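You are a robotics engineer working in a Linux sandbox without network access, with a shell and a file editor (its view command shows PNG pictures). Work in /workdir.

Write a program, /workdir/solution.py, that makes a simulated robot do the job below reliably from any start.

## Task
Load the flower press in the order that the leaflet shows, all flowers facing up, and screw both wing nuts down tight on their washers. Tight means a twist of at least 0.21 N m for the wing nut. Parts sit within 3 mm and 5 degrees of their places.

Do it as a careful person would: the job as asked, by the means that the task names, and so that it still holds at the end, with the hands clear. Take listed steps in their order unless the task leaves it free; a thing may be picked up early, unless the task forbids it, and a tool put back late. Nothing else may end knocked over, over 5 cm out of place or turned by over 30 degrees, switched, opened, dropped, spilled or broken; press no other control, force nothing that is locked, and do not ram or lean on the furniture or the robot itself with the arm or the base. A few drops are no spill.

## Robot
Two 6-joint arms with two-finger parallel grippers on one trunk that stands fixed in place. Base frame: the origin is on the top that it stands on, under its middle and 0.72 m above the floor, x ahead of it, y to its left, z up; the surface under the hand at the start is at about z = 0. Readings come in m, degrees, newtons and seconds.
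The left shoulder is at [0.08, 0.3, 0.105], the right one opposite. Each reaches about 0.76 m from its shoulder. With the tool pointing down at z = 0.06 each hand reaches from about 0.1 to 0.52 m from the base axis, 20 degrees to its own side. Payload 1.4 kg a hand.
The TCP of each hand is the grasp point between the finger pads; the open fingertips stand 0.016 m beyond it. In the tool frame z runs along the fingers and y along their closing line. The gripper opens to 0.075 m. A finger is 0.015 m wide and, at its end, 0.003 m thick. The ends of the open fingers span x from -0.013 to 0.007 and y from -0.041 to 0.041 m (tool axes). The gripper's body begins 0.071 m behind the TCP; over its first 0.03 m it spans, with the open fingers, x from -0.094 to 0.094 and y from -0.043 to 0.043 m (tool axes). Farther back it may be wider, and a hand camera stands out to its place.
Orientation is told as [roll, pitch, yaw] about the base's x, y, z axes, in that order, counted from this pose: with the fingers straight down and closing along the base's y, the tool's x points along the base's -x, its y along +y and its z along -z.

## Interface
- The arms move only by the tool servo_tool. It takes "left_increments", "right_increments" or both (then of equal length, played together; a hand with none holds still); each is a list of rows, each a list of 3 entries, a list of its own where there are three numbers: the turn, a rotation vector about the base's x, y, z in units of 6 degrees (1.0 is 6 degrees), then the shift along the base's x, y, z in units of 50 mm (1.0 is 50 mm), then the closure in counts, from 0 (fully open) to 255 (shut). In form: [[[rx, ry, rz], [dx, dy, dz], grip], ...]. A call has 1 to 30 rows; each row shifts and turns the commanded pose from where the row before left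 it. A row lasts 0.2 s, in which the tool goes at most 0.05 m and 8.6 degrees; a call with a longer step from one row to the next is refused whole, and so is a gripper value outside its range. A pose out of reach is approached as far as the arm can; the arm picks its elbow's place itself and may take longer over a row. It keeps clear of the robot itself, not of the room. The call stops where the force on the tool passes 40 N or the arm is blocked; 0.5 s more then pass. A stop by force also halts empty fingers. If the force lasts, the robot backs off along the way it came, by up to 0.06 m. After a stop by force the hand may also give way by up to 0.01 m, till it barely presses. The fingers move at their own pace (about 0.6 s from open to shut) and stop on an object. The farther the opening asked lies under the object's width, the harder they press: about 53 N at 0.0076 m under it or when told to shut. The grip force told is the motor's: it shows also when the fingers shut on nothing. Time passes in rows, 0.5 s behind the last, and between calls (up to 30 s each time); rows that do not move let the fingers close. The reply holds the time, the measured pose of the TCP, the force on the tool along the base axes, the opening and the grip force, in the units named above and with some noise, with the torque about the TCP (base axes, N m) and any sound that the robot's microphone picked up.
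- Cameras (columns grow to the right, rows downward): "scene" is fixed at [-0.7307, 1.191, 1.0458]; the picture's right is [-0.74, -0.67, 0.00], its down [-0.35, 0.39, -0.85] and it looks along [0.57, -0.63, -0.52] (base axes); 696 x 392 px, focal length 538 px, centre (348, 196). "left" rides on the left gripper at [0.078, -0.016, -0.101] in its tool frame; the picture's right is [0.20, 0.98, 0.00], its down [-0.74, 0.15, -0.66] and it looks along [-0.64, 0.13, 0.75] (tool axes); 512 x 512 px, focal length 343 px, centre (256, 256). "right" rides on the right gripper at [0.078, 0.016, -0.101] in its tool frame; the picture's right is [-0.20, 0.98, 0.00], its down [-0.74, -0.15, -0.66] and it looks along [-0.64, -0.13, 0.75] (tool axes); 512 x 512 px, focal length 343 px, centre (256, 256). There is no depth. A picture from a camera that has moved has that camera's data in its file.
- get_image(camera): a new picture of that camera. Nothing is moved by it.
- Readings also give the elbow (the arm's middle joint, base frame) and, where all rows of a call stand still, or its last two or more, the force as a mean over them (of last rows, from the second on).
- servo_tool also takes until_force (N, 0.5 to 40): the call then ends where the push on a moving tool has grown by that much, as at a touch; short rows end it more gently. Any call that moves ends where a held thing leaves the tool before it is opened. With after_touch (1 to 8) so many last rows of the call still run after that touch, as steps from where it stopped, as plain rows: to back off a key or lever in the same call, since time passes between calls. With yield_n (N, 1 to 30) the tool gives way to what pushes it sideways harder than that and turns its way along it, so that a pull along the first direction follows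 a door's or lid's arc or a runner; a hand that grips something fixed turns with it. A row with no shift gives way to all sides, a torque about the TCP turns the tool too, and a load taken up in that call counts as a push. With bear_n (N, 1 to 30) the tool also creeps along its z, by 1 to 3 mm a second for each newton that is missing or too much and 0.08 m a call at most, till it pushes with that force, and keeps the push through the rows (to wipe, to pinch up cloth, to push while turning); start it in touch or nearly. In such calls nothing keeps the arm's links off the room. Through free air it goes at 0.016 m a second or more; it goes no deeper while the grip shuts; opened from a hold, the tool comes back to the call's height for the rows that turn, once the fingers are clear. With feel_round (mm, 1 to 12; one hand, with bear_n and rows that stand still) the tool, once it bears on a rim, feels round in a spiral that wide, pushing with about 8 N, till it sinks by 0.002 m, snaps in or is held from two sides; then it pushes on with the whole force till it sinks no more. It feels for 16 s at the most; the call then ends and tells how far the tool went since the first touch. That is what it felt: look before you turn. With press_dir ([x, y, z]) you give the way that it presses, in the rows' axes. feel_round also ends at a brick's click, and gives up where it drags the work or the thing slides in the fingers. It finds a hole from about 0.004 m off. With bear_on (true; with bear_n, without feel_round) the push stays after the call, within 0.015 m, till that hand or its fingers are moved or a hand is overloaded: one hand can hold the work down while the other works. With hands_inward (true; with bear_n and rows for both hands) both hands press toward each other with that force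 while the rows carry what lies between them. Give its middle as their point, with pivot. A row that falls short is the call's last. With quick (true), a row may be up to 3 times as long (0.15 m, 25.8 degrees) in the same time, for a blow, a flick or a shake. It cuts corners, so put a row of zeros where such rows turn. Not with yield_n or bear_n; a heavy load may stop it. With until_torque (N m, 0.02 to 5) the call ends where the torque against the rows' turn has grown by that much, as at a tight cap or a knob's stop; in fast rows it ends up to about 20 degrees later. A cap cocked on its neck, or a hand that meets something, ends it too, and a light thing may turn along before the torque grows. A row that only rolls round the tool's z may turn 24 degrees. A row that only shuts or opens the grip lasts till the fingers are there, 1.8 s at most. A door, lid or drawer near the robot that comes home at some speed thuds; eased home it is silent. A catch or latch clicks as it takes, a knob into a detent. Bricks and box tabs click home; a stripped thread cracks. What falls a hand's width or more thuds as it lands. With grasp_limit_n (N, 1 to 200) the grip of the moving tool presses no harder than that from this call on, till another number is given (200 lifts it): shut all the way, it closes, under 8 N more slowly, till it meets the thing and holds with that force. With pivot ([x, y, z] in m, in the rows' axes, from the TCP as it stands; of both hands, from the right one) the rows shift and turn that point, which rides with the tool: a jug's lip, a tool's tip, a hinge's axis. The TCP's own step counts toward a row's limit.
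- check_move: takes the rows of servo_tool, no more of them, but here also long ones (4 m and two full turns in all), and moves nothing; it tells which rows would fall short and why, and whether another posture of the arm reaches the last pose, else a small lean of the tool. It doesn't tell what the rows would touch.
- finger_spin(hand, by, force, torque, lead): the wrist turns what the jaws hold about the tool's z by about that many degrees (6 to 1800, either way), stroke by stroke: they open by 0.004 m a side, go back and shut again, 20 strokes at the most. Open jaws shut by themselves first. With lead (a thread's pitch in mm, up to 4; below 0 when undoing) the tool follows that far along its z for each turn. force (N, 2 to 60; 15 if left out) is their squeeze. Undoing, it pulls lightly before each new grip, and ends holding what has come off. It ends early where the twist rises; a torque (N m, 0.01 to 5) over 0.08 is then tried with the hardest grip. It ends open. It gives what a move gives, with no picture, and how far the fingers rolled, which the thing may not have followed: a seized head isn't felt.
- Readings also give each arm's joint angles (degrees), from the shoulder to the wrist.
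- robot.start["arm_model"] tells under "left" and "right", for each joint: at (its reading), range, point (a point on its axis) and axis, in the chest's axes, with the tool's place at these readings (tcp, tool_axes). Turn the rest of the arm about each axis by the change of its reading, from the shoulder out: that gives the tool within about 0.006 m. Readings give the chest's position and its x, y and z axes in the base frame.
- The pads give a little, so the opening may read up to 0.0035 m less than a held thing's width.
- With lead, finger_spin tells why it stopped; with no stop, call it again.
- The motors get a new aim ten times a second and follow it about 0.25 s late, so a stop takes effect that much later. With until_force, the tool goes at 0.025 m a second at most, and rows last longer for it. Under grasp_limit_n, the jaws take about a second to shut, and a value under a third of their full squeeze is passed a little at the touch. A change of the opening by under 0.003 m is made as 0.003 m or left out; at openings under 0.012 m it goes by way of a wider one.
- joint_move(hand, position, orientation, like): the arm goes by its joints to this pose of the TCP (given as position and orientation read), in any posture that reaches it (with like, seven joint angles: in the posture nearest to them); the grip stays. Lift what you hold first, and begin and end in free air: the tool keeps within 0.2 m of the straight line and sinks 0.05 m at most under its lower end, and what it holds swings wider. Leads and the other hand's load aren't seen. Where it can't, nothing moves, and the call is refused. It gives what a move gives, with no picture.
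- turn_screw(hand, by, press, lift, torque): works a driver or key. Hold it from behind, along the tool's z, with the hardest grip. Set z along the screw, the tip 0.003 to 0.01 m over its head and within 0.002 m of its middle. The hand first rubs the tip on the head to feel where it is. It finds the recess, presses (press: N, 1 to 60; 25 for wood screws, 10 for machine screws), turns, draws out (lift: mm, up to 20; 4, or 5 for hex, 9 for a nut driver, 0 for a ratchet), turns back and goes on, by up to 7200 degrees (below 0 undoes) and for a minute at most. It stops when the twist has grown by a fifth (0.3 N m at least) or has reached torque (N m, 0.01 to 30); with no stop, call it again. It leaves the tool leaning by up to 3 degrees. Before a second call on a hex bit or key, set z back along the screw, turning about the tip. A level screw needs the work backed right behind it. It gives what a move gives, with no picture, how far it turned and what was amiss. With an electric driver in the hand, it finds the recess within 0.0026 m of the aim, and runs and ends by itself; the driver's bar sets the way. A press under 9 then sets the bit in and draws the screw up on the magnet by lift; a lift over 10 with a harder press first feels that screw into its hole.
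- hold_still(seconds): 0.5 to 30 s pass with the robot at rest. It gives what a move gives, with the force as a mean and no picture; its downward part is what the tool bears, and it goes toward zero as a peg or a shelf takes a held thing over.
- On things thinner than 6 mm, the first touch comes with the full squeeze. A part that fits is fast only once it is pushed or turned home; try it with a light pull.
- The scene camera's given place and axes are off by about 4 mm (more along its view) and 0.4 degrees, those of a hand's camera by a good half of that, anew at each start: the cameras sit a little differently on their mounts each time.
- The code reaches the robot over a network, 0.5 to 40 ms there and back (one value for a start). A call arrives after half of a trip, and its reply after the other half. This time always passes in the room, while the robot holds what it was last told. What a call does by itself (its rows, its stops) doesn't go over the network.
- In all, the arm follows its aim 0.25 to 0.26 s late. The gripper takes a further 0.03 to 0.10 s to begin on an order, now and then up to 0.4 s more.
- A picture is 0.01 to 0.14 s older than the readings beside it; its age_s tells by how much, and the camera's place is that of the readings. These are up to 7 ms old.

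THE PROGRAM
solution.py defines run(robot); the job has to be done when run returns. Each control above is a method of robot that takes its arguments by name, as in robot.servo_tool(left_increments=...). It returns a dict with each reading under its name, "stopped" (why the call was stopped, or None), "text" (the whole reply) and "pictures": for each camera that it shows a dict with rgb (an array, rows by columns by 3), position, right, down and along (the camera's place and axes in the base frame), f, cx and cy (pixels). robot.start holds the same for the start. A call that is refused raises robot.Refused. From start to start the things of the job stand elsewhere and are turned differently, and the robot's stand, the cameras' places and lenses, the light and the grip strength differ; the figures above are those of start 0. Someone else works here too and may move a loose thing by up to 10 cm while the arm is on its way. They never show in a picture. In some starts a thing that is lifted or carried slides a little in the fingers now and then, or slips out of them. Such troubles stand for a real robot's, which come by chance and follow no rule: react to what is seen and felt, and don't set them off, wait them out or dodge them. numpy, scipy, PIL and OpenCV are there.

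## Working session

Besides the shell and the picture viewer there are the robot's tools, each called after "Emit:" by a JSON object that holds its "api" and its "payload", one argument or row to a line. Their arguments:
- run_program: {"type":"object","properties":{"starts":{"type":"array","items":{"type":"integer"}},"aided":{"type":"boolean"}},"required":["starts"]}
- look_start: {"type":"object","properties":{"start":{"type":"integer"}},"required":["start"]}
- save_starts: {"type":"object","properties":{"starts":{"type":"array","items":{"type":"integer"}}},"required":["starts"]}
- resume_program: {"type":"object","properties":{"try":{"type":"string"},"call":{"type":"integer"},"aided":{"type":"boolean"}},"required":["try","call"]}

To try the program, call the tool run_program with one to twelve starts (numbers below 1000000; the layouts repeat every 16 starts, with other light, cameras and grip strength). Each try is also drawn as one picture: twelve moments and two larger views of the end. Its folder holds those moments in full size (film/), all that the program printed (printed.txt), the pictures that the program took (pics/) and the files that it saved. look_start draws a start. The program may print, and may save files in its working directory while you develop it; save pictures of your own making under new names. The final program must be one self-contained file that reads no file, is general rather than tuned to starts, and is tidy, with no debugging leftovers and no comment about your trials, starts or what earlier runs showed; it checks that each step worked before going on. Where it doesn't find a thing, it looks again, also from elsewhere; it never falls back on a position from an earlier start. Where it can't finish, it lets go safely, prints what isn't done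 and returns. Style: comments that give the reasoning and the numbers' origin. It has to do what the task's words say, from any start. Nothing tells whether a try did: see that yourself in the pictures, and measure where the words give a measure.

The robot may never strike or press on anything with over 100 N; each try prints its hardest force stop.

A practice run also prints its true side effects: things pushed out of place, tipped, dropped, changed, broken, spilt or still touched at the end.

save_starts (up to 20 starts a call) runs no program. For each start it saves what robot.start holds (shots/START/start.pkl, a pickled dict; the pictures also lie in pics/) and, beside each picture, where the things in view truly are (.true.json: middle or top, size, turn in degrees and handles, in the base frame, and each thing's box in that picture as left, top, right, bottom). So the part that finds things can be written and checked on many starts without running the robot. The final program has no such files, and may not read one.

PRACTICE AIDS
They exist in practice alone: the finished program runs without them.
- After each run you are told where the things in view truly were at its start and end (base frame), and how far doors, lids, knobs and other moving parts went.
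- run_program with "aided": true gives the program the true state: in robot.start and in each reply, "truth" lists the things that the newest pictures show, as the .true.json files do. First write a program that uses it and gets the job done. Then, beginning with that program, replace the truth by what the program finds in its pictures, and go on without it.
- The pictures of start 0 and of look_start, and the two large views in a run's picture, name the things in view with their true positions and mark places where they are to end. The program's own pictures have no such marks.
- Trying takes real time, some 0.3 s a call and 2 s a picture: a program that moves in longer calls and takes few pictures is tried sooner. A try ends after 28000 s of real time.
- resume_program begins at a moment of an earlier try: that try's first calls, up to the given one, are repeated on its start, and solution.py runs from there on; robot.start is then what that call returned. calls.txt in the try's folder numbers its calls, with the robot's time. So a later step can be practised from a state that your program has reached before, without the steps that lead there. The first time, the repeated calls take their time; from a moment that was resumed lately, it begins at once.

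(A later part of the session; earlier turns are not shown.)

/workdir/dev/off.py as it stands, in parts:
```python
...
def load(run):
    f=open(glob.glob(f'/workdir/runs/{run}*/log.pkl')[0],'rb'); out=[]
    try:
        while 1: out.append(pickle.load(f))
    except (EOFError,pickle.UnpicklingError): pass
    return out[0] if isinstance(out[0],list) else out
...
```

```bash
cd /workdir/dev; cat p4_arm.py
```

```text
# ---------------------------------------------------------------------------
# The arms
# ---------------------------------------------------------------------------

class Trouble(Exception):
    """A step has failed in a way that its own retries could not put right."""


MAX_OPENING = 0.075
BODY_ROW = 385                   # from this row on, a hand's camera sees the gripper's body
TURNING = [0, 1, 3, 4, 5, 6]     # the third of the seven listed joints is a dummy
# How far each joint usually stays behind its aim through friction, in degrees.
STICTION = np.radians([0.12, 0.3, 0.3, 0.3, 0.25, 0.6])
# The left hand camera in its tool's frame, as the pictures tell it; the right one is its mirror image.
LEFT_CAMERA = frame(np.array([[0.2028, -0.7385, -0.6430], [0.9792, 0.1530, 0.1332], [0.0, -0.6566, 0.7542]]),
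                    [0.0782, -0.0162, -0.1010])

# What stands between the motors' readings and the true pose: usual value and spread of each figure.
OFFSET, PLAY, SAG, MOUNT, FOOT = (slice(6 * k, 6 * k + 6) for k in range(5))
FAULT_MEAN = np.r_[np.zeros(6),                                        # the joints' zeros
                   np.radians([-0.12, -0.04, 0, -0.04, -0.05, -0.08]),  # slack in the gears
                   np.radians([0, 1.6, 0, 5.5, 6.5, 0]),                # sag, per metre of lever
                   np.zeros(6),                                        # the camera on its mount
                   np.radians([0, -0.9, 0]), 0, 0, 0]                  # the arm's foot against the mat
FAULT_SPREAD = np.r_[np.radians([2.0, 2.0, 2.5, 3.0, 3.0, 4.0]), np.radians([0.04] * 6),
                     np.radians([0.01, 1.5, 2.0, 2.0, 2.0, 2.0]), np.radians([0.25] * 3), [0.05 * MM] * 3,
                     np.radians([0.5, 0.5, 2.0]), 0.025, 0.025, 0.006]
UNEXPLAINED = np.r_[np.radians([0.12] * 3), [0.4 * MM] * 3]   # what these figures leave over


class Kinematics:
    """One arm's joints as the robot describes them, in the base frame."""

    def __init__(self, model, chest):
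        self.rest = np.radians(np.array(model["at"])[TURNING])
        self.limits = np.radians(np.array(model["range"])[TURNING])
        self.points = carry(chest, np.array(model["point"])[TURNING])
        self.axes = unit(np.array(model["axis"])[TURNING] @ chest[:3, :3].T)
        self.tool = chest @ frame(Rotation.from_matrix(np.array(model["tool_axes"]).T).as_matrix(), model["tcp"])

    @staticmethod
    def chain(points, axes, angles):
        """Turns each joint by its angle. Returns the last link's motion and the moved joints."""
        motion, new_points, new_axes = np.eye(4), [], []
        for point, axis, angle in zip(points, axes, angles):
            new_points.append(motion[:3, :3] @ point + motion[:3, 3])
            new_axes.append(motion[:3, :3] @ axis)
            rot = rotation(axis * angle)
            motion = motion @ frame(rot, point - rot @ point)
        return motion, np.array(new_points), np.array(new_axes)

    def forward(self, joints):
        motion, points, axes = self.chain(self.points, self.axes, joints - self.rest)
        return motion @ self.tool, points, axes

    @staticmethod
    def jacobian(points, axes, pivot):
        return np.c_[axes, np.cross(axes, pivot - points)].T

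    def solve(self, goal, seed):
        """The joint angles for a pose, in the posture of seed, and whether they reach it."""
        joints = seed.copy()
        scale = np.r_[[0.2] * 3, 1, 1, 1]
        for _ in range(60):
            tool, points, axes = self.forward(joints)
            miss = twist_between(tool, goal) * scale
            if np.linalg.norm(miss) < 0.05 * MM:
                break
            jac = self.jacobian(points, axes, tool[:3, 3]) * scale[:, None]
            step = np.linalg.solve(jac.T @ jac + 1e-5 * np.eye(6), jac.T @ miss)
            joints += step / max(1.0, np.abs(step).max() / 0.35)
        joints[5] = wrap(joints[5], 2 * np.pi)
        return joints, np.linalg.norm(miss) < MM

    def slack(self, joints):
        """Degrees to the nearest joint limit."""
        return np.degrees(np.minimum(joints - self.limits[:, 0], self.limits[:, 1] - joints).min())


class Arm:
    """One arm, driven in true poses in the mat's frame. Every picture of the grid is a measurement
    of where the hand really is; from these it keeps learning how the readings err."""

    def __init__(self, robot, hand, mat):
        self.robot, self.hand = robot, hand
        self.side = 1 if hand == "left" else -1
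        self.to_mat = inverse(mat)
        start = robot.start
        self.kin = Kinematics(start["arm_model"][hand],
                              frame(np.array(start["chest axes"]).T, start["chest position"]))
        mirror = np.diag([1.0, self.side, 1.0, 1.0])
        self.mount = mirror @ LEFT_CAMERA @ np.diag([self.side, 1.0, 1.0, 1.0])
        self.faults = FAULT_MEAN.copy()
        self.fixes = []              # the measurements so far
        self.last_fix = None         # (told pose, what the model left unexplained there)
        self.seen_mount = self.mount # the mount as the fingertips in the pictures show it
        self.tip_views = []
        self.leads = np.array([-STICTION, STICTION])   # aim less reading, going down and going up
        self.grip = 0
        self.play = np.zeros(6)      # on which side of its slack each joint lies, -1 to 1
        self.told = None
        self.take(start)
        self.aim = self.told         # the commanded pose

    # -- readings ------------------------------------------------------------

    def take(self, reply):
        self.reply = reply
        told = frame(Rotation.from_euler("xyz", reply[self.hand + "_orientation"], degrees=True).as_matrix()
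                     @ FINGERS_DOWN, reply[self.hand + "_position"])
        joints = np.radians(np.array(reply[self.hand + "_joint angles"])[TURNING])
        if self.told is not None:
            moved = joints - self.joints
            if np.abs(moved).max() < np.radians(3):   # the pose is told more finely than the angles
                moved = np.linalg.solve(self.jacobian(), twist_between(self.told, told))
            self.play = np.clip(self.play + moved / np.radians(0.15), -1, 1)
        self.told, self.joints = told, joints
        self.opening = reply[self.hand + "_gripper_width"]
        self.squeeze = reply[self.hand + "_finger_force"]
        self.force = self.to_mat[:3, :3] @ reply[self.hand + "_force"]
        self.torque = self.to_mat[:3, :3] @ reply[self.hand + "_wrist_torque"]
        return reply

    def jacobian(self):
        return self.kin.jacobian(*self.kin.forward(self.joints)[1:], self.told[:3, 3])

    # -- from readings to true poses -----------------------------------------

    def posture(self, joints, play):
        """The joints' places and axes, and the levers on which the arm's weight acts at them."""
        tool, points, axes = self.kin.forward(joints)
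        hand = (points[5] + tool[:3, 3]) / 2
        weights_at = np.array([hand, 0.3 * points[2] + 0.35 * (points[3] + hand), (points[3] + hand) / 2,
                               hand, hand, hand])
        return points, axes, (np.cross(weights_at - points, -EZ) * axes).sum(1), play

    def distortion(self, posture):
        """The motion that takes a told pose to the true one, and the true joints."""
        points, axes, levers, play = posture
        errors = self.faults[OFFSET] + self.faults[PLAY] * play + self.faults[SAG] * levers
        motion, points, axes = self.kin.chain(points, axes, errors)
        foot = self.to_mat @ twisted(self.faults[FOOT], self.kin.points[0])
        return foot @ motion, carry(foot, points), axes @ foot[:3, :3].T

    @property
    def camera(self):
        """The camera's true pose in the tool's frame."""
        return twisted(self.faults[MOUNT], TIP * EZ) @ self.seen_mount

    def refit(self):
        """Gauss-Newton on all measurements, the newer ones counting more."""
        for _ in range(4 if len(self.fixes) < 4 else 1):
            normal = np.diag(FAULT_SPREAD ** -2.0)
            slope = normal @ (FAULT_MEAN - self.faults)
            for age, (told, posture, seen, information) in enumerate(reversed(self.fixes[-60:])):
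                motion, points, axes = self.distortion(posture)
                camera = motion @ told @ self.camera
                joints = self.kin.jacobian(points, axes, camera[:3, 3])
                foot = twist_moved(camera[:3, 3] - points[0]) @ np.kron(np.eye(2), self.to_mat[:3, :3])
                tool = motion @ told
                mount = twist_moved(camera[:3, 3] - carry(tool, TIP * EZ)) @ np.kron(np.eye(2), tool[:3, :3])
                jac = np.hstack([joints, joints * posture[3], joints * posture[2], mount, foot])
                miss = twist_between(camera, seen)
                weight = information / (1 + age / 15)
                if len(self.fixes) > 4:
                    weight = weight / (1 + miss @ information @ miss / 40)
                normal += jac.T @ weight @ jac
                slope += jac.T @ weight @ miss
            self.faults = self.faults + np.linalg.solve(normal, slope)

    def find_fingertips(self, picture):
        """The camera sits up to 5 mm off its told place. The open fingertips in its pictures show
        where; several pictures are used, since a dark background can hide a dark finger."""
        view = View(picture)
        view.pose = self.mount
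        self.tip_views.append(view)
        tips, best = finger_shape(self.opening, [(0, 2)]), None
        for guess in [shift(x, 0, z) for x in (-2.5 * MM, 2.5 * MM) for z in (-2.5 * MM, 2.5 * MM)]:
            fit = Fit(tips, guess, self.tip_views, [0, 0, 0.3] + [4 * MM] * 3, (8, 5, 3, 2, 1.5, 1.5),
                      ignore=lambda points, *_: points[:, 2] < points[:, 2].max() - 8 * MM)
            best = fit if best is None or fit.support > best.support else best
        self.seen_mount = inverse(best.pose) @ self.mount

    def correction(self, told):
        """Close to where the last picture was taken, what the model left over there still applies."""
        if self.last_fix is None:
            return np.eye(4)
        there, leftover, pivot = self.last_fix
        away = twist_between(there, told)
        share = np.exp(-np.sum(away[3:] ** 2) / 0.08 ** 2 - np.sum(away[:3] ** 2) / np.radians(50) ** 2)
        return twisted(leftover * share, pivot)

    @property
    def pose(self):
        """The tool's true pose now."""
        return self.correction(self.told) @ self.distortion(self.posture(self.joints, self.play))[0] @ self.told

    def told_for(self, goal):
        """The reading at which the tool truly is at goal, its joint angles, and if it is in reach."""
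        told = self.told @ inverse(self.pose) @ goal
        joints = self.joints
        for _ in range(3):
            joints, reached = self.kin.solve(told, joints)
            play = np.clip(self.play + (joints - self.joints) / np.radians(0.15), -1, 1)
            told = inverse(self.correction(told) @ self.distortion(self.posture(joints, play))[0]) @ goal
        return told, joints, reached

    def room(self, goal):
        """Degrees to the nearest joint limit at goal; negative if it is out of reach."""
        _, joints, reached = self.told_for(goal)
        return self.kin.slack(joints) if reached else -90.0

    def look(self):
        """A new picture, with its true pose if enough of the grid shows in it."""
        picture = self.robot.get_image(camera=self.hand)["pictures"][self.hand]
        if len(self.tip_views) < 5 and self.opening > MAX_OPENING - MM:
            self.find_fingertips(picture)
        view = View(picture)
        told = view.told @ inverse(self.mount)
        posture = self.posture(self.joints, self.play)
        view.pose = self.correction(told) @ self.distortion(posture)[0] @ told @ self.camera
        grid = GridLines(view)
        found = grid.fit(view.pose) if len(self.fixes) > 2 else None
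        if found is None and len(self.fixes) < 8:
            rough = grid.search(view.pose)
            if rough is not None:
                rough, lead = right_square(view, rough)
                found = grid.fit(rough) if lead > 100 else None
        if found is not None:
            seen, information = found
            self.surprise = twist_between(view.pose, seen)
            self.fixes.append((told, posture, seen,
                               np.linalg.inv(np.linalg.inv(information) + np.diag(UNEXPLAINED ** 2))))
            self.refit()
            expected = self.distortion(posture)[0] @ told @ self.camera
            # Where little of the grid shows, the model has its say in the directions that it leaves open.
            prior = np.diag((2 * UNEXPLAINED) ** -2.0)
            leftover = np.linalg.solve(information + prior, information @ twist_between(expected, seen))
            self.last_fix = (told, leftover, expected[:3, 3])
            view.pose, view.fixed = twisted(leftover, expected[:3, 3]) @ expected, True
        view.tool = view.pose @ inverse(self.camera)
        view.clear &= ~grown(finger_shape(self.opening).mask(view, view.tool), 3)
        view.clear[BODY_ROW:] = False
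        return view

    # -- motion --------------------------------------------------------------

    def send(self, aims, **options):
        """Plays a list of aims (told poses) as rows. Returns why it stopped early, or None."""
        for first in range(0, len(aims), 30):
            rows, before = [], self.aim
            for aim in aims[first:first + 30]:
                step = twist_between(before, aim)
                rows.append([(np.degrees(step[:3]) / 6).tolist(), (step[3:] / 0.05).tolist(), self.grip])
                before = aim
            reply = self.take(self.robot.servo_tool(**{self.hand + "_increments": rows}, **options))
            short = "out of reach" in reply["text"]
            self.aim = self.told if reply["stopped"] or short else before
            if short:
                raise Trouble(f"the {self.hand} arm cannot follow its path")
            if reply["stopped"]:
                return reply["stopped"]
        return None

    def line_to(self, aim, joints, pace):
        """Aims along a straight line, easing in and out, with the wrist turning the way its range allows."""
        step = twist_between(self.aim, aim)
        angle = np.linalg.norm(step[:3])
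        if angle > np.radians(60):
            roll_axis = self.kin.forward(self.joints)[2][5]
            base_turn = (joints[0] - self.joints[0]) * self.kin.axes[0]
            if step[:3] @ (roll_axis * (joints[5] - self.joints[5]) + base_turn) < 0:
                step[:3] *= (angle - 2 * np.pi) / angle
        span = max(np.linalg.norm(step[3:]) / min(pace * 0.2, 0.045), np.linalg.norm(step[:3]) / np.radians(8))
        count = int(np.ceil(span - 1e-6))
        shares = np.r_[0.5, np.ones(count - 1), 0.5] if count > 1 else np.ones(1)
        return [twisted(step * share, self.aim[:3, 3]) @ self.aim for share in np.cumsum(shares) / shares.sum()]

    def move(self, goal, pace=0.2, rest=1, learn=0.3, **options):
        """Straight to a true pose at pace m/s. Each joint is aimed past its goal by what it has lately
        stayed behind, which brings the hand within a millimetre or two."""
        told, joints, reached = self.told_for(goal)
        if not reached or self.kin.slack(joints) < 0:
            raise Trouble(f"the {self.hand} hand does not reach {np.round(goal[:3, 3], 3)}")
        jac = self.kin.jacobian(*self.kin.forward(joints)[1:], told[:3, 3])
        wanted = joints - self.joints
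        if np.abs(wanted).max() < np.radians(3):
            wanted = np.linalg.solve(jac, twist_between(self.told, told))
        moving, way, index = np.abs(wanted) > 0.2 * STICTION, (wanted > 0).astype(int), np.arange(6)
        lead = np.where(moving, self.leads[way, index], self.leads.mean(0))
        aim = twisted(jac @ lead, told[:3, 3]) @ told
        stopped = self.send(self.line_to(aim, joints, pace) + [aim] * rest, **options)
        if rest and not stopped:
            short = np.linalg.solve(jac, twist_between(self.told, told))
            self.leads[way, index] += learn * moving * np.clip(short, -2 * STICTION, 2 * STICTION)
        return stopped

    def settle(self, goal, points=TIP * EZ, level=0.5 * MM, height=0.8 * MM, tries=12):
        """Friction scatters every move by about 0.7 mm, so try again until the given points of the
        tool are within level of their goal sideways and within height of it vertically."""
        for attempt in range(tries + 1):
            off = np.atleast_2d(carry(self.pose, points) - carry(goal, points))
            miss = max(np.linalg.norm(off[:, :2], axis=1).max() / level, np.abs(off[:, 2]).max() / height)
            if miss < 1 + 0.05 * attempt or attempt == tries:
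                print('s%d' % attempt, end=' ')
                return miss
            self.move(goal, 0.05, learn=0.4)

    def set_opening(self, opening, rows=1, **options):
        self.grip = int(round(np.clip(255 * (1 - opening / MAX_OPENING), 0, 255)))
        return self.send([self.aim] * rows, **options)
```

```bash
cd /workdir/dev; cat dbg.py e6.py off.py lg.py build.py
```

```text
import pickle
np.set_printoptions(linewidth=200,suppress=True,precision=2)
def show(t): return np.r_[np.degrees(t[:3]),t[3:]*1e3]
class Spy:
    def __init__(s,robot): s.r=robot; s.start=robot.start; s.Refused=robot.Refused; s.f=open('replies.txt','w'); s.n=0; s.truth=None
    def __getattr__(s,name):
        fn=getattr(s.r,name)
        def call(**k):
            r=fn(**k); s.n+=1
            if r.get('truth'): s.truth=r['truth']
            a={x:(np.round(np.sum([np.r_[np.array(w[0])*6,np.array(w[1])*50] for w in y],0),2).tolist(),len(y),y[-1][2]) if x.endswith('increments') else y for x,y in k.items()}
            s.f.write('#%d %s %s\n   stopped=%r %s\n'%(s.n,name,a,r.get('stopped'),r['text'].replace('\n',' | ') if name!='get_image' else '')); s.f.flush()
            return r
        return call
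REAL_LOOK=Arm.look
LOG=[]; LOGF=open('log.pkl','wb'); QUIET=False
def look(a,tag=''):
    v=REAL_LOOK(a); QUIET or print(len(LOG),a.hand[0],tag,v.fixed,show(getattr(a,'surprise',np.zeros(6))),'at',v.tool[:3,3]*1e3,round(tool_yaw(v.tool),1),a.opening,a.squeeze,a.force)
    LOG.append(dict(tag=tag,hand=a.hand,rgb=cv2.imencode('.png',v.rgb.astype(np.uint8))[1],fixed=v.fixed,f=v.f,centre=v.centre,pose=v.pose,tool=v.tool,opening=a.opening,truth=getattr(a.robot,'truth',None),poses={h:b.pose for h,b in ARMS.items()})); pickle.dump(LOG[-1],LOGF); LOGF.flush(); LOG[-1]=0; return v
def spy(a,target,dist,yaw,pitch,pixel=(256,110)):
    T=tool_pose((0,0,0),yaw,pitch); C=T@a.camera
    ray=unit(C[:3,:3]@np.r_[(np.array(pixel)-256)/343,1])
    return shift(np.array(target)-dist*ray-C[:3,3])@T
ARMS={}
def begin(robot,hands='lr'):
    robot=Spy(robot)
    mat=find_mat(View(robot.start['pictures']['scene']))
    L,R=Arm(robot,'left',mat),Arm(robot,'right',mat); ARMS.update(left=L,right=R)
    if 'l' in hands:
      for p,y,pi in [((-.05,.2,.13),0,0),((-.04,.1,.12),-45,0),((0,.03,.12),-90,0),((-.04,.03,.10),-130,0),((-.06,0,.11),-30,15),((-.02,.0,.10),-90,10)]:
        L.move(tool_pose(p,y,pi),rest=1); look(L)
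    if 'r' in hands:
      for p,y,pi in [((-.05,-.3,.13),0,0),((-.04,-.2,.12),45,0),((0,-.15,.12),90,0),((-.04,-.15,.10),130,0),((-.06,-.15,.11),30,15),((-.02,-.2,.10),90,10)]:
        R.move(tool_pose(p,y,pi),rest=1); look(R)
    return robot,L,R

def things(robot,name):
    t=robot.truth; t=t['things'] if isinstance(t,dict) else t
    return [x for x in t if name in x['name'] and x['centre'][2]>-.02]

Arm.look=look
def sp(T): return show(twist_between(np.eye(4),T))
QUIET=True
CARRY=0.095
GRIP_OFFSET=.018
class Strip:
    def __init__(s,name,pose,thick,width,force): s.name,s.pose,s.thick,s.width,s.force=name,pose,thick,width,force; s.shape=strip_shape(width)
def pick(arm,st):
    def grasp():
        yaw=heading(st.pose[:3,0]); p=carry(st.pose,[-GRIP_OFFSET,0,0]); return tool_pose([p[0],p[1],p[2]-min(st.thick+.0025,.009)],yaw,15)@shift(0,0,-TIP)
    arm.grip=int(255*(1-.066/.075))
    g=grasp(); arm.move(shift(0,0,CARRY-g[2,3])@g,rest=0)
    arm.move(shift(0,0,.02)@g,.1); v=arm.look('hover')
    f=Fit(st.shape,st.pose,[v],[2,2,3,.004,.004,.003]); print(st.name,'found',sp(f.pose),round(f.support,2)); st.pose=f.pose
    g=grasp(); arm.move(g,.05); arm.settle(g,level=.001,height=.0008)
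    arm.set_opening(0,grasp_limit_n=st.force)
    H=inverse(arm.pose)@st.pose
    arm.move(shift(0,0,CARRY-g[2,3])@g,.1); v=arm.look('lifted')
    f=Fit(st.shape,v.tool@H,[v],[2,3,3,.003,.003,.003]); print('  lifted',sp(inverse(v.tool@H)@f.pose),round(f.support,2),arm.opening,arm.squeeze)
    return inverse(v.tool)@f.pose
def track(arm,st,H,tag):
    v=arm.look(tag); f=Fit(st.shape,v.tool@H,[v],[2,3,3,.003,.003,.003]); print('  ',tag,sp(f.pose)[3:],'slip',sp(inverse(v.tool@H)@f.pose),round(f.support,2),v.fixed)
    return inverse(v.tool)@f.pose
def lay(arm,st,H,pose):
    g=pose@inverse(H); arm.move(shift(0,0,CARRY-g[2,3])@g,rest=0); arm.move(shift(0,0,.008)@g,.1); H=track(arm,st,H,'lay')
    g=shift(0,0,.0005)@pose@inverse(H); arm.move(g,.03); arm.settle(g,level=.001)
    arm.set_opening(.066); arm.move(shift(0,0,CARRY-g[2,3])@g,.1,rest=0); st.pose=pose
def thread(arm,st,H,press,top):
    at=lambda z: shift(0,0,z+st.thick)@press
    holes=np.array([[HOLE_SPAN,0,0],[-HOLE_SPAN,0,0]])
    g=at(BOLT_TOP)@inverse(H); arm.move(shift(0,0,CARRY-g[2,3])@g,rest=0); arm.move(shift(0,0,.005)@g,.1)
    H=track(arm,st,H,'over')
    g=at(BOLT_TOP+.002)@inverse(H); arm.settle(g,carry(H,holes),.0006,.0012)
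    arm.move(at(BOLT_TOP-.004)@inverse(H),.02); H=track(arm,st,H,'entered')
    tipdepth=-carry(inverse(H),[.0043,0,TIP])[2]-st.thick
    end=top+max(tipdepth,0)+.0005
    for z in np.linspace(BOLT_TOP-.004,end,int((BOLT_TOP-.004-end)/.012)+2)[1:]:
        g=at(z)@inverse(H); arm.move(g,.05)
    H=track(arm,st,H,'down')
    arm.set_opening(.066); arm.move(shift(0,0,CARRY-g[2,3])@g,.1,rest=0); arm.move(tool_pose((0,.045,.1),-90,10)); v=arm.look('placed')
    f=Fit(st.shape,at(top),[v],[2,2,3,.003,.003,.003]); print('  placed',sp(f.pose),round(f.support,2),'expected',top+st.thick,'t',arm.reply['time_s'])
    top+=st.thick
    bolts=Shape([np.vstack([ring(.0029,top+.001,x),ring(.0029,BOLT_TOP-.0015,x),ring(.002,BOLT_TOP,x)]) for x in(-HOLE_SPAN,HOLE_SPAN)],[ring(.00205,BOLT_TOP,x) for x in(-HOLE_SPAN,HOLE_SPAN)])
    f=Fit(bolts,press,[v],[0,0,.5,.0015,.0015,0],(4,3,2,1.5),ignore=lambda p,px,v:~v.shows(px)|(p[:,2]<top+.0015)); print('  press',sp(f.pose),round(f.support,2)); press[:]=f.pose
    return top
def park(arm):
    T=arm.to_mat@turn(EZ,arm.side*45,arm.kin.points[0])@arm.kin.tool; arm.move(T,rest=0)
def run(robot):
    robot,L,R=begin(robot,'l'); print(sp(L.seen_mount@inverse(L.mount)))
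    cards=[Strip('card',shift(0,y,.019),.004,.054,8) for y in RAIL_ROWS[:4]]
    purple,pink,yellow=[Strip(n,shift(0,y,.017),.002,.054,5) for n,y in zip(('purple','pink','yellow'),RAIL_ROWS[4:7])]
    lid=Strip('lid',shift(0,-.39,.025),.010,.056,25)
    press=turn(EZ,-90); top=BASE_TOP; park(R)
    top=thread(L,cards[0],pick(L,cards[0]),press,top)
    lay(L,purple,pick(L,purple),shift(0,.145,.017)); park(L)
    for p,y,pi in [((-.05,-.3,.13),0,0),((-.04,-.2,.12),45,0),((0,-.15,.12),90,0),((-.06,-.15,.11),30,15)]:
        R.move(tool_pose(p,y,pi),rest=1); look(R)
    for st in (pink,cards[1],yellow,cards[2],purple,cards[3],lid):
        if st in (pink,yellow,lid):
            park(L); lay(R,st,pick(R,st),shift(0,-.145,.015+st.thick)); park(R)
        top=thread(L,st,pick(L,st),press,top)
import sys,pickle,glob,json
import numpy as np
exec(''.join(open(p).read() for p in sorted(glob.glob('/workdir/dev/p[0-9]*_*.py'))))
np.set_printoptions(linewidth=200,suppress=True,precision=2)
class Fake:
    def __init__(s,n): s.start=pickle.load(open(f'/workdir/shots/{n}/start.pkl','rb'))
def arms(n=0,mat=None):
    r=Fake(n); mat=shift(.275,.05,0) if mat is None else mat
    return Arm(r,'left',mat),Arm(r,'right',mat)
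def load(run):
    f=open(glob.glob(f'/workdir/runs/{run}*/log.pkl')[0],'rb'); out=[]
    try:
        while 1: out.append(pickle.load(f))
    except (EOFError,pickle.UnpicklingError): pass
    return out[0] if isinstance(out[0],list) else out
def pic(d): return d['rgb'] if d['rgb'].ndim==3 else cv2.imdecode(d['rgb'],1)
def views(run,idx=None):
    out=[]; log=load(run)
    for d in (log if idx is None else [log[k] for k in idx]):
        v=View(dict(rgb=pic(d),f=d['f'],cx=d['centre'][0]+.5,cy=d['centre'][1]+.5,right=EX,down=EY,along=EZ,position=np.zeros(3)))
        v.pose,v.tool,v.d=d['pose'],d['tool'],d; v.clear&=~grown(finger_shape(d['opening']).mask(v,v.tool),6); v.clear[385:]=False; out.append(v)
    return out

def draw(v,items,scale=2,box=None):
    im=cv2.resize(v.rgb.astype(np.uint8)[...,::-1].copy(),None,fx=scale,fy=scale,interpolation=cv2.INTER_CUBIC)
    for shape,pose in items:
        _,px,n=shape.outline(v,pose)
        for p,m,ok in zip(px,n,v.shows(px)):
            q=(p+.5)*scale-.5; cv2.circle(im,tuple(np.round(q*16).astype(int).tolist()),12,(0,255,0) if ok else (0,0,255),-1,cv2.LINE_AA,4)
    if box is not None: x0,y0,x1,y1=(np.array(box)*scale).astype(int); im=im[max(y0,0):y1,max(x0,0):x1]
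    return im
def sheet(ims,cols):
    h=max(i.shape[0] for i in ims); w=max(i.shape[1] for i in ims); rows=(len(ims)+cols-1)//cols
    S=np.zeros((rows*h,cols*w,3),np.uint8)
    for k,im in enumerate(ims): S[k//cols*h:k//cols*h+im.shape[0],k%cols*w:k%cols*w+im.shape[1]]=im
    cv2.imwrite('/tmp/s.png',S)
def show(t): return np.r_[np.degrees(t[:3]),t[3:]*1e3]
def sp(T): return show(twist_between(np.eye(4),T))
import sys,pickle,glob,cv2,numpy as np
# lg.py run cols scale idx[:x0,y0,x1,y1] ...
exec(open('/workdir/dev/off.py').read()); log=load(sys.argv[1]); cols,scale=int(sys.argv[2]),float(sys.argv[3]); ims=[]
for a in sys.argv[4:]:
    k,_,box=a.partition(':'); d=log[int(k)]; im=pic(d)[...,::-1]
    if box: x0,y0,x1,y1=map(int,box.split(',')); im=im[y0:y1,x0:x1]
    im=cv2.resize(np.ascontiguousarray(im),None,fx=scale,fy=scale,interpolation=cv2.INTER_AREA if scale<1 else cv2.INTER_CUBIC)
    cv2.putText(im,'%s %s'%(k,d['tag']),(4,14),0,.5,(0,255,0),1); ims.append(im)
h=max(i.shape[0] for i in ims); w=max(i.shape[1] for i in ims); rows=(len(ims)+cols-1)//cols
S=np.zeros((rows*h,cols*w,3),np.uint8)
for k,im in enumerate(ims): S[k//cols*h:k//cols*h+im.shape[0],k%cols*w:k%cols*w+im.shape[1]]=im
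cv2.imwrite('/tmp/s.png',S)
import sys,glob
parts=sorted(glob.glob('/workdir/dev/p[0-9]*_*.py'))
src=''.join(open(p).read() for p in parts)
for e in sys.argv[1:]: src+='\n\n'+open('/workdir/dev/'+e).read()
open('/workdir/solution.py','w').write(src)
compile(src,'solution.py','exec')
```

```bash
cd /workdir/dev; cat ../runs/016_start14/printed.txt | head -70; python3 - <<'E'
exec(open('off.py').read())
for k,d in enumerate(load('016')): print(k,d['tag'],d['hand'][0],end='; ')
E
```

```text
[ 0.    0.   -0.33 -0.9   0.05  3.37]
card found [  0.12   0.11   0.03  -0.46 145.22  19.42] 0.76
s0   lifted [-0.12 -0.76 -0.3  -0.16 -1.87 -0.86] 0.12 0.0541 0.1
   over [ 5.21 -5.08 64.01] slip [ 0.96  0.29 -0.26  2.42  0.23 -6.12] 0.39 True
s3    entered [-0.45 -0.47 57.43] slip [-0.17 -0.82  0.3   0.52  0.37 -1.17] 0.31 True
   down [ 0.3  -1.91 20.53] slip [-3.03 -0.15 -0.08  1.42 -0.85 -2.41] 0.57 True
  placed [  2.99  -0.73 -89.69  -0.34   1.03  21.33] 0.58 expected 0.022 t 44.5
  press [  0.    -0.   -89.89   0.08   0.08   0.  ] 0.62
purple found [   0.14   -0.2     0.02   -0.05 -144.98   16.67] 0.85
s0   lifted [-0.22  0.13  0.11 -0.    0.39  0.36] 0.76 0.0538 4.6
   lay [ -6.46 146.67  26.95] slip [ 1.18 -1.14 -0.08 -0.04 -0.06  0.67] 0.84 True
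s12 pink found [  -0.75   -0.42   -0.09   -0.08 -226.94   17.21] 0.74
s5   lifted [ 0.56 -0.24 -0.07 -0.32 -0.68  0.54] 0.63 0.0538 4.1
   lay [  -0.42 -144.69   20.78] slip [ 0.2   2.39 -0.07  0.13 -0.02 -2.92] 0.73 True
s2 pink found [   0.08   -0.21    0.13    0.56 -143.19   16.86] 0.87
s9   lifted [-0.81  0.28 -0.82 -1.87 -2.03  0.97] 0.25 0.0538 5.7
   over [ 7.83 -1.33 62.02] slip [ 0.8  -1.01  1.27  1.88 -1.16 -2.22] 0.46 True
s12    entered [ 1.09 -1.19 61.8 ] slip [-0.72  0.39  0.11 -0.51 -0.71  1.81] 0.73 True
   down [-0.28  1.65 36.49] slip [ 3.37 -0.58 -0.46 -1.49 -0.55  5.4 ] 0.49 True
  placed [  0.19  -0.11 -90.31   0.1    0.23  20.72] 0.7 expected 0.024 t 158.3
  press [  0.    -0.   -90.07  -0.17   0.51   0.  ] 0.68
card found [  0.16  -0.11  -0.08  -0.39 227.16  19.31] 0.76
s2   lifted [-0.41 -0.01 -0.15 -0.46 -0.28 -0.15] 0.76 0.0538 6.8
   over [ 1.49  1.63 68.06] slip [ 0.01 -0.04 -0.   -0.02  0.02  0.04] 0.71 True
s4    entered [-1.26  1.81 58.45] slip [ 0.22  0.01  0.   -0.01 -0.02 -0.06] 0.69 True
   down [ 0.61  0.24 33.89] slip [-0.28  0.1  -0.02 -0.    0.02 -0.01] 0.62 True
  placed [  0.06   0.04 -90.69  -0.56   0.13  24.44] 0.67 expected 0.028 t 186.2
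  press [ -0.    -0.   -90.05  -0.31   0.49   0.  ] 0.66
yellow found [  -0.84   -0.67   -0.18   -0.19 -308.78   17.25] 0.73
s0   lifted [ 0.24 -0.05  0.1  -0.11  0.13  0.4 ] 0.67 0.0538 5.8
   lay [   1.86 -144.77   24.32] slip [ 0.02  0.1  -0.04 -0.   -0.03  0.03] 0.72 True
s0 yellow found [   0.19   -0.22   -0.38    1.49 -144.9    16.87] 0.85
s4   lifted [-0.17  0.14  0.42 -1.91 -1.27 -0.96] 0.81 0.0536 4.5
   over [ 0.53  1.13 67.04] slip [ 0.14 -0.03 -0.02  0.01 -0.02  0.01] 0.73 True
s6    entered [-0.34  0.28 55.97] slip [-0.01 -0.05  0.    0.    0.    0.03] 0.78 True
   down [ 0.22 -0.07 34.5 ] slip [ 0.07 -0.02  0.02 -0.16  0.    0.01] 0.67 True
  placed [  0.24  -0.07 -90.01  -0.15   0.09  26.57] 0.72 expected 0.03 t 241.3
  press [ -0.    -0.   -89.94  -0.3    0.17   0.  ] 0.69
card found [  0.17  -0.22   0.03  -0.44 309.22  19.37] 0.76
s0   lifted [-0.22  0.08 -0.13 -0.52  0.03 -0.09] 0.78 0.0538 5.9
   over [-0.56 -1.45 67.26] slip [-0.03 -0.01 -0.02 -0.01  0.02  0.02] 0.76 True
s4    entered [-0.04 -0.18 60.35] slip [ 0.05 -0.    0.01 -0.03 -0.01  0.04] 0.71 True
   down [ 0.23 -0.35 38.67] slip [-0.11 -0.   -0.02 -0.    0.   -0.02] 0.61 True
  placed [  0.24  -0.06 -89.94   0.11  -0.54  30.43] 0.68 expected 0.034 t 266.6
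  press [ -0.    -0.   -89.91  -0.36  -0.03   0.  ] 0.68
purple found [  0.2   -1.69  -0.75 -17.87 145.89  21.18] 0.52
s2   lifted [ 0.52  2.7   0.18 -1.54 -0.71 -1.43] 0.2 0.0059 4.5
   over [ 1.43 -2.67 64.01] slip [-0.95 -0.39 -0.14  1.21 -0.26 -2.72] 0.41 True
s2    entered [ 0.67 -0.33 57.6 ] slip [ 3.03 -0.07 -0.15  0.03  0.43  0.08] 0.4 True
   down [-0.45 -1.11 34.35] slip [-5.46 -0.44 -0.06  0.13  0.85 -2.37] 0.5 True
  placed [  0.13   0.04 -90.45  -0.61  -0.69  30.26] 0.48 expected 0.036000000000000004 t 296.5
  press [ -0.    -0.   -89.92  -0.39  -0.12   0.  ] 0.7
card found [  0.29  -0.37   0.17  -0.45 391.12  19.27] 0.72
s1   lifted [-0.32 -0.02 -0.09 -0.56  0.35  0.05] 0.81 0.0538 7.0
   over [ 0.1   1.19 66.19] slip [ 0.06 -0.02 -0.02 -0.01 -0.    0.01] 0.74 True
s1    entered [ 0.17 -1.59 63.71] slip [-0.17  0.26  0.03 -0.07  0.    1.78] 0.74 True
   down [-2.29 -1.65 47.97] slip [ 0.05  0.42  0.17 -0.06 -2.55  0.8 ] 0.16 True
  placed [  2.08  -0.75 -89.9   -2.08   1.59  38.29] 0.31 expected 0.04000000000000001 t 319.9
  press [ -0.    -0.   -89.92  -0.38  -0.08   0.  ] 0.17
lid found [   2.69   -0.89    0.1    -0.43 -390.41   24.46] 0.41
s1   lifted [-3.42 -0.26  0.03  0.39 -0.52  0.58] 0.44 0.0555 21.8
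   lay [   0.02 -147.15   30.51] slip [-0.11  1.9  -0.23  0.34 -0.28 -1.95] 0.3 True
s5 lid found [  -0.61    1.39    1.2    -0.59 -143.7    25.74] 0.14
s12   lifted [-2.01 -1.29 -1.14  0.37 -0.21 -0.42] 0.13 0.0 41.8
   over [ 1.37 -0.41 66.16] slip [-0.41  1.5   2.24  1.86  1.9  -4.24] 0.06 True
s4    entered [ 1.89 -0.22 60.66] slip [-1.04  4.29  1.82 -0.21  2.16 -3.94] 0.05 True
   down [ 3.49 -1.97 47.46] slip [ 0.07  0.23  2.01  1.62  3.61 -2.03] 0.11 True
  placed [ -2.37  -2.75 -89.39   0.98  -1.73  48.01] 0.13 expected 0.05000000000000001 t 390.3
  press [ -0.    -0.   -89.87   0.16   0.22   0.  ] 0.64
0  l; 1  l; 2  l; 3  l; 4  l; 5  l; 6 hover l; 7 lifted l; 8 over l; 9 entered l; 10 down l; 11 placed l; 12 hover l; 13 lifted l; 14 lay l; 15  r; 16  r; 17  r; 18  r; 19 hover r; 20 lifted r; 21 lay r; 22 hover l; 23 lifted l; 24 over l; 25 entered l; 26 down l; 27 placed l; 28 hover l; 29 lifted l; 30 over l; 31 entered l; 32 down l; 33 placed l; 34 hover r; 35 lifted r; 36 lay r; 37 hover l; 38 lifted l; 39 over l; 40 entered l; 41 down l; 42 placed l; 43 hover l; 44 lifted l; 45 over l; 46 entered l; 47 down l; 48 placed l; 49 hover l; 50 lifted l; 51 over l; 52 entered l; 53 down l; 54 placed l; 55 hover l; 56 lifted l; 57 over l; 58 entered l; 59 down l; 60 placed l; 61 hover r; 62 lifted r; 63 lay r; 64 hover l; 65 lifted l; 66 over l; 67 entered l; 68 down l; 69 placed l; 
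```

```bash
cd /workdir/dev; python3 lg.py 016 3 0.8 6 7 8 9 10 11; grep -n "" ../runs/016_start14/replies.txt | sed -n 26,48p | cut -c1-520
```

```text
26:   stopped=None time_s: 17.7 | left_position: [0.2585, 0.0581, 0.0999] | left_orientation: [-1.8, -8.4, -87.9] | left_force: [-4.2, 4.8, -2.1] | left_wrist_torque: [-0.01, -0.08, 0.04] | left_gripper_width: 0.075 | left_finger_force: 0.0 | left_joint angles: [51.9, 11.5, 0.0, 96.7, 66.1, 83.7, -35.8] | left_elbow: [0.105, 0.2431, 0.3639] | right_position: [0.2363, -0.4716, 0.1278] | right_orientation: [-0.1, 0.4, -46.3] | right_force: [-4.4, 4.1, -2.7] | right_wrist_torque: [0.01, -0.03, -0.04] | right_gripper_w
27:#14 servo_tool {'left_increments': ([-1.39, -6.45, 91.45, -0.45, 140.96, -5.73], 13, 30)}
28:   stopped=None time_s: 20.8 | left_position: [0.2583, 0.198, 0.0921] | left_orientation: [0.6, -12.9, 1.5] | left_force: [4.0, -3.2, 2.5] | left_wrist_torque: [-0.04, 0.04, -0.06] | left_gripper_width: 0.0659 | left_finger_force: 0.1 | left_joint angles: [26.9, -12.3, 0.0, 122.1, 59.1, 96.6, 27.8] | left_elbow: [0.028, 0.316, 0.3628] | right_position: [0.2363, -0.472, 0.1276] | right_orientation: [-0.1, 0.4, -46.3] | right_force: [-2.9, 3.4, -2.0] | right_wrist_torque: [-0.01, 0.0, 0.01] | right_gripper_width: 
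29:#15 servo_tool {'left_increments': ([0.22, 0.43, -0.41, -1.42, -1.32, -48.82], 5, 30)}
30:   stopped=None time_s: 22.3 | left_position: [0.2563, 0.1971, 0.0463] | left_orientation: [1.0, -12.4, 2.0] | left_force: [0.0, 1.4, 2.8] | left_wrist_torque: [0.0, 0.07, -0.09] | left_gripper_width: 0.0659 | left_finger_force: 0.0 | left_joint angles: [27.4, -9.9, 0.0, 130.7, 48.8, 96.9, 28.9] | left_elbow: [0.0379, 0.312, 0.3649] | right_position: [0.2363, -0.472, 0.1277] | right_orientation: [-0.1, 0.4, -46.3] | right_force: [-2.7, 3.3, -1.6] | right_wrist_torque: [-0.02, 0.01, 0.02] | right_gripper_width: 0
31:#16 get_image {'camera': 'left'}
32:   stopped=None 
33:#17 servo_tool {'left_increments': ([0.31, -0.31, -1.31, -0.2, 1.6, -20.23], 5, 30)}
34:   stopped=None time_s: 23.9 | left_position: [0.2563, 0.1998, 0.0256] | left_orientation: [1.1, -12.6, 1.5] | left_force: [0.0, -1.5, 2.2] | left_wrist_torque: [0.02, 0.06, 0.05] | left_gripper_width: 0.0659 | left_finger_force: 0.0 | left_joint angles: [27.0, -8.5, 0.0, 134.6, 43.4, 97.0, 28.0] | left_elbow: [0.043, 0.309, 0.3662] | right_position: [0.2364, -0.4721, 0.1277] | right_orientation: [-0.1, 0.4, -46.3] | right_force: [-2.9, 3.0, -1.2] | right_wrist_torque: [-0.03, -0.02, -0.02] | right_gripper_width
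35:#18 servo_tool {'left_increments': ([0.0, 0.0, 0.0, 0.0, 0.0, 0.0], 1, 255), 'grasp_limit_n': 8}
36:   stopped=None time_s: 26.2 | left_position: [0.2568, 0.1991, 0.0249] | left_orientation: [1.3, -12.9, 1.0] | left_force: [-1.5, 1.8, 0.5] | left_mean force: [-1.42, 0.78, 0.28] | left_wrist_torque: [-0.03, 0.01, 0.01] | left_gripper_width: 0.0538 | left_finger_force: 6.7 | left_joint angles: [27.2, -8.5, 0.0, 134.7, 42.9, 97.2, 27.7] | left_elbow: [0.043, 0.309, 0.3662] | right_position: [0.2364, -0.4721, 0.1277] | right_orientation: [-0.1, 0.4, -46.3] | right_force: [-2.7, 2.5, -1.9] | right_mean force: [-2.3
37:#19 servo_tool {'left_increments': ([-0.91, 0.27, 1.09, -1.37, -2.65, 70.44], 6, 255)}
38:   stopped=None time_s: 27.9 | left_position: [0.2561, 0.1968, 0.0931] | left_orientation: [0.7, -13.2, 1.8] | left_force: [-0.3, -0.9, -2.7] | left_wrist_torque: [0.0, -0.03, -0.04] | left_gripper_width: 0.0541 | left_finger_force: 0.1 | left_joint angles: [27.5, -12.8, 0.0, 122.2, 59.4, 97.0, 28.7] | left_elbow: [0.026, 0.3179, 0.3619] | right_position: [0.2364, -0.4721, 0.1277] | right_orientation: [-0.1, 0.4, -46.3] | right_force: [-1.2, 1.8, -1.4] | right_wrist_torque: [-0.01, 0.01, 0.0] | right_gripper_wid
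39:#20 get_image {'camera': 'left'}
40:   stopped=None 
41:#21 servo_tool {'left_increments': ([-2.05, 2.04, -91.36, 23.83, -120.14, -0.16], 13, 255)}
42:   stopped='stopped in row 1 (left hand): the held thing left the tool; the commanded pose is now the measured one' time_s: 29.5 | left_position: [0.2557, 0.1935, 0.0934] | left_orientation: [0.6, -12.7, -0.5] | left_force: [0.1, 1.0, -0.9] | left_wrist_torque: [0.02, 0.0, -0.01] | left_gripper_width: 0.0306 | left_finger_force: 0.1 | left_joint angles: [28.2, -12.2, 0.0, 121.7, 59.5, 96.4, 27.2] | left_elbow: [0.0279, 0.3171, 0.3631] | right_position: [0.2364, -0.4721, 0.1278] | right_orientation: [-0.1, 0.3, -
43:#22 servo_tool {'left_increments': ([-2.26, 1.03, -88.66, 26.12, -120.75, -16.27], 14, 255)}
44:   stopped=None time_s: 32.8 | left_position: [0.2834, 0.0737, 0.0771] | left_orientation: [-1.3, -13.4, -87.9] | left_force: [-4.0, 4.5, -2.3] | left_wrist_torque: [-0.01, -0.08, 0.05] | left_gripper_width: 0.0 | left_finger_force: 21.2 | left_joint angles: [45.4, 9.5, 0.0, 104.2, 57.2, 80.1, -41.9] | left_elbow: [0.105, 0.2549, 0.365] | right_position: [0.2364, -0.4721, 0.1279] | right_orientation: [-0.1, 0.3, -46.3] | right_force: [0.7, 0.5, 0.1] | right_wrist_torque: [0.02, 0.03, 0.01] | right_gripper_width:
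45:#23 get_image {'camera': 'left'}
46:   stopped=None 
47:#24 servo_tool {'left_increments': ([0.54, 1.76, 0.59, -2.95, 6.83, 3.14], 2, 255)}
48:   stopped=None time_s: 33.8 | left_position: [0.2803, 0.0788, 0.0795] | left_orientation: [-3.0, -12.9, -87.3] | left_force: [-2.7, 1.9, -1.7] | left_wrist_torque: [0.05, -0.07, 0.06] | left_gripper_width: 0.0 | left_finger_force: 21.6 | left_joint angles: [44.7, 9.5, 0.0, 103.5, 59.4, 79.1, -42.2] | left_elbow: [0.105, 0.2549, 0.365] | right_position: [0.2364, -0.4721, 0.1279] | right_orientation: [-0.1, 0.3, -46.3] | right_force: [-0.2, -0.2, 0.1] | right_wrist_torque: [0.0, -0.04, 0.0] | right_gripper_width:
```

View /tmp/s.png

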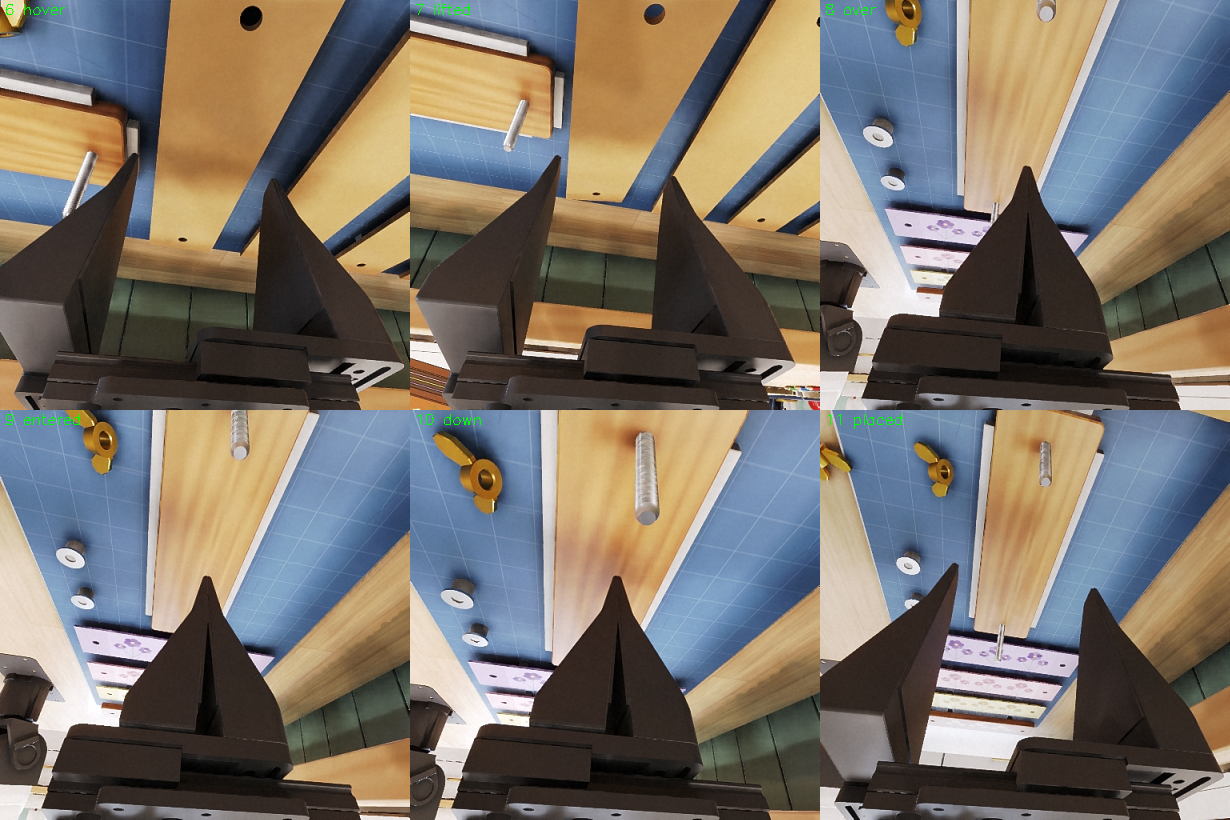

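```bash
cd /workdir/dev; python3 lg.py 016 2 1.4 61:0,0,512,330 62:0,0,512,330 63:0,0,512,330 64:0,0,512,330
```

```text
(no output)
```

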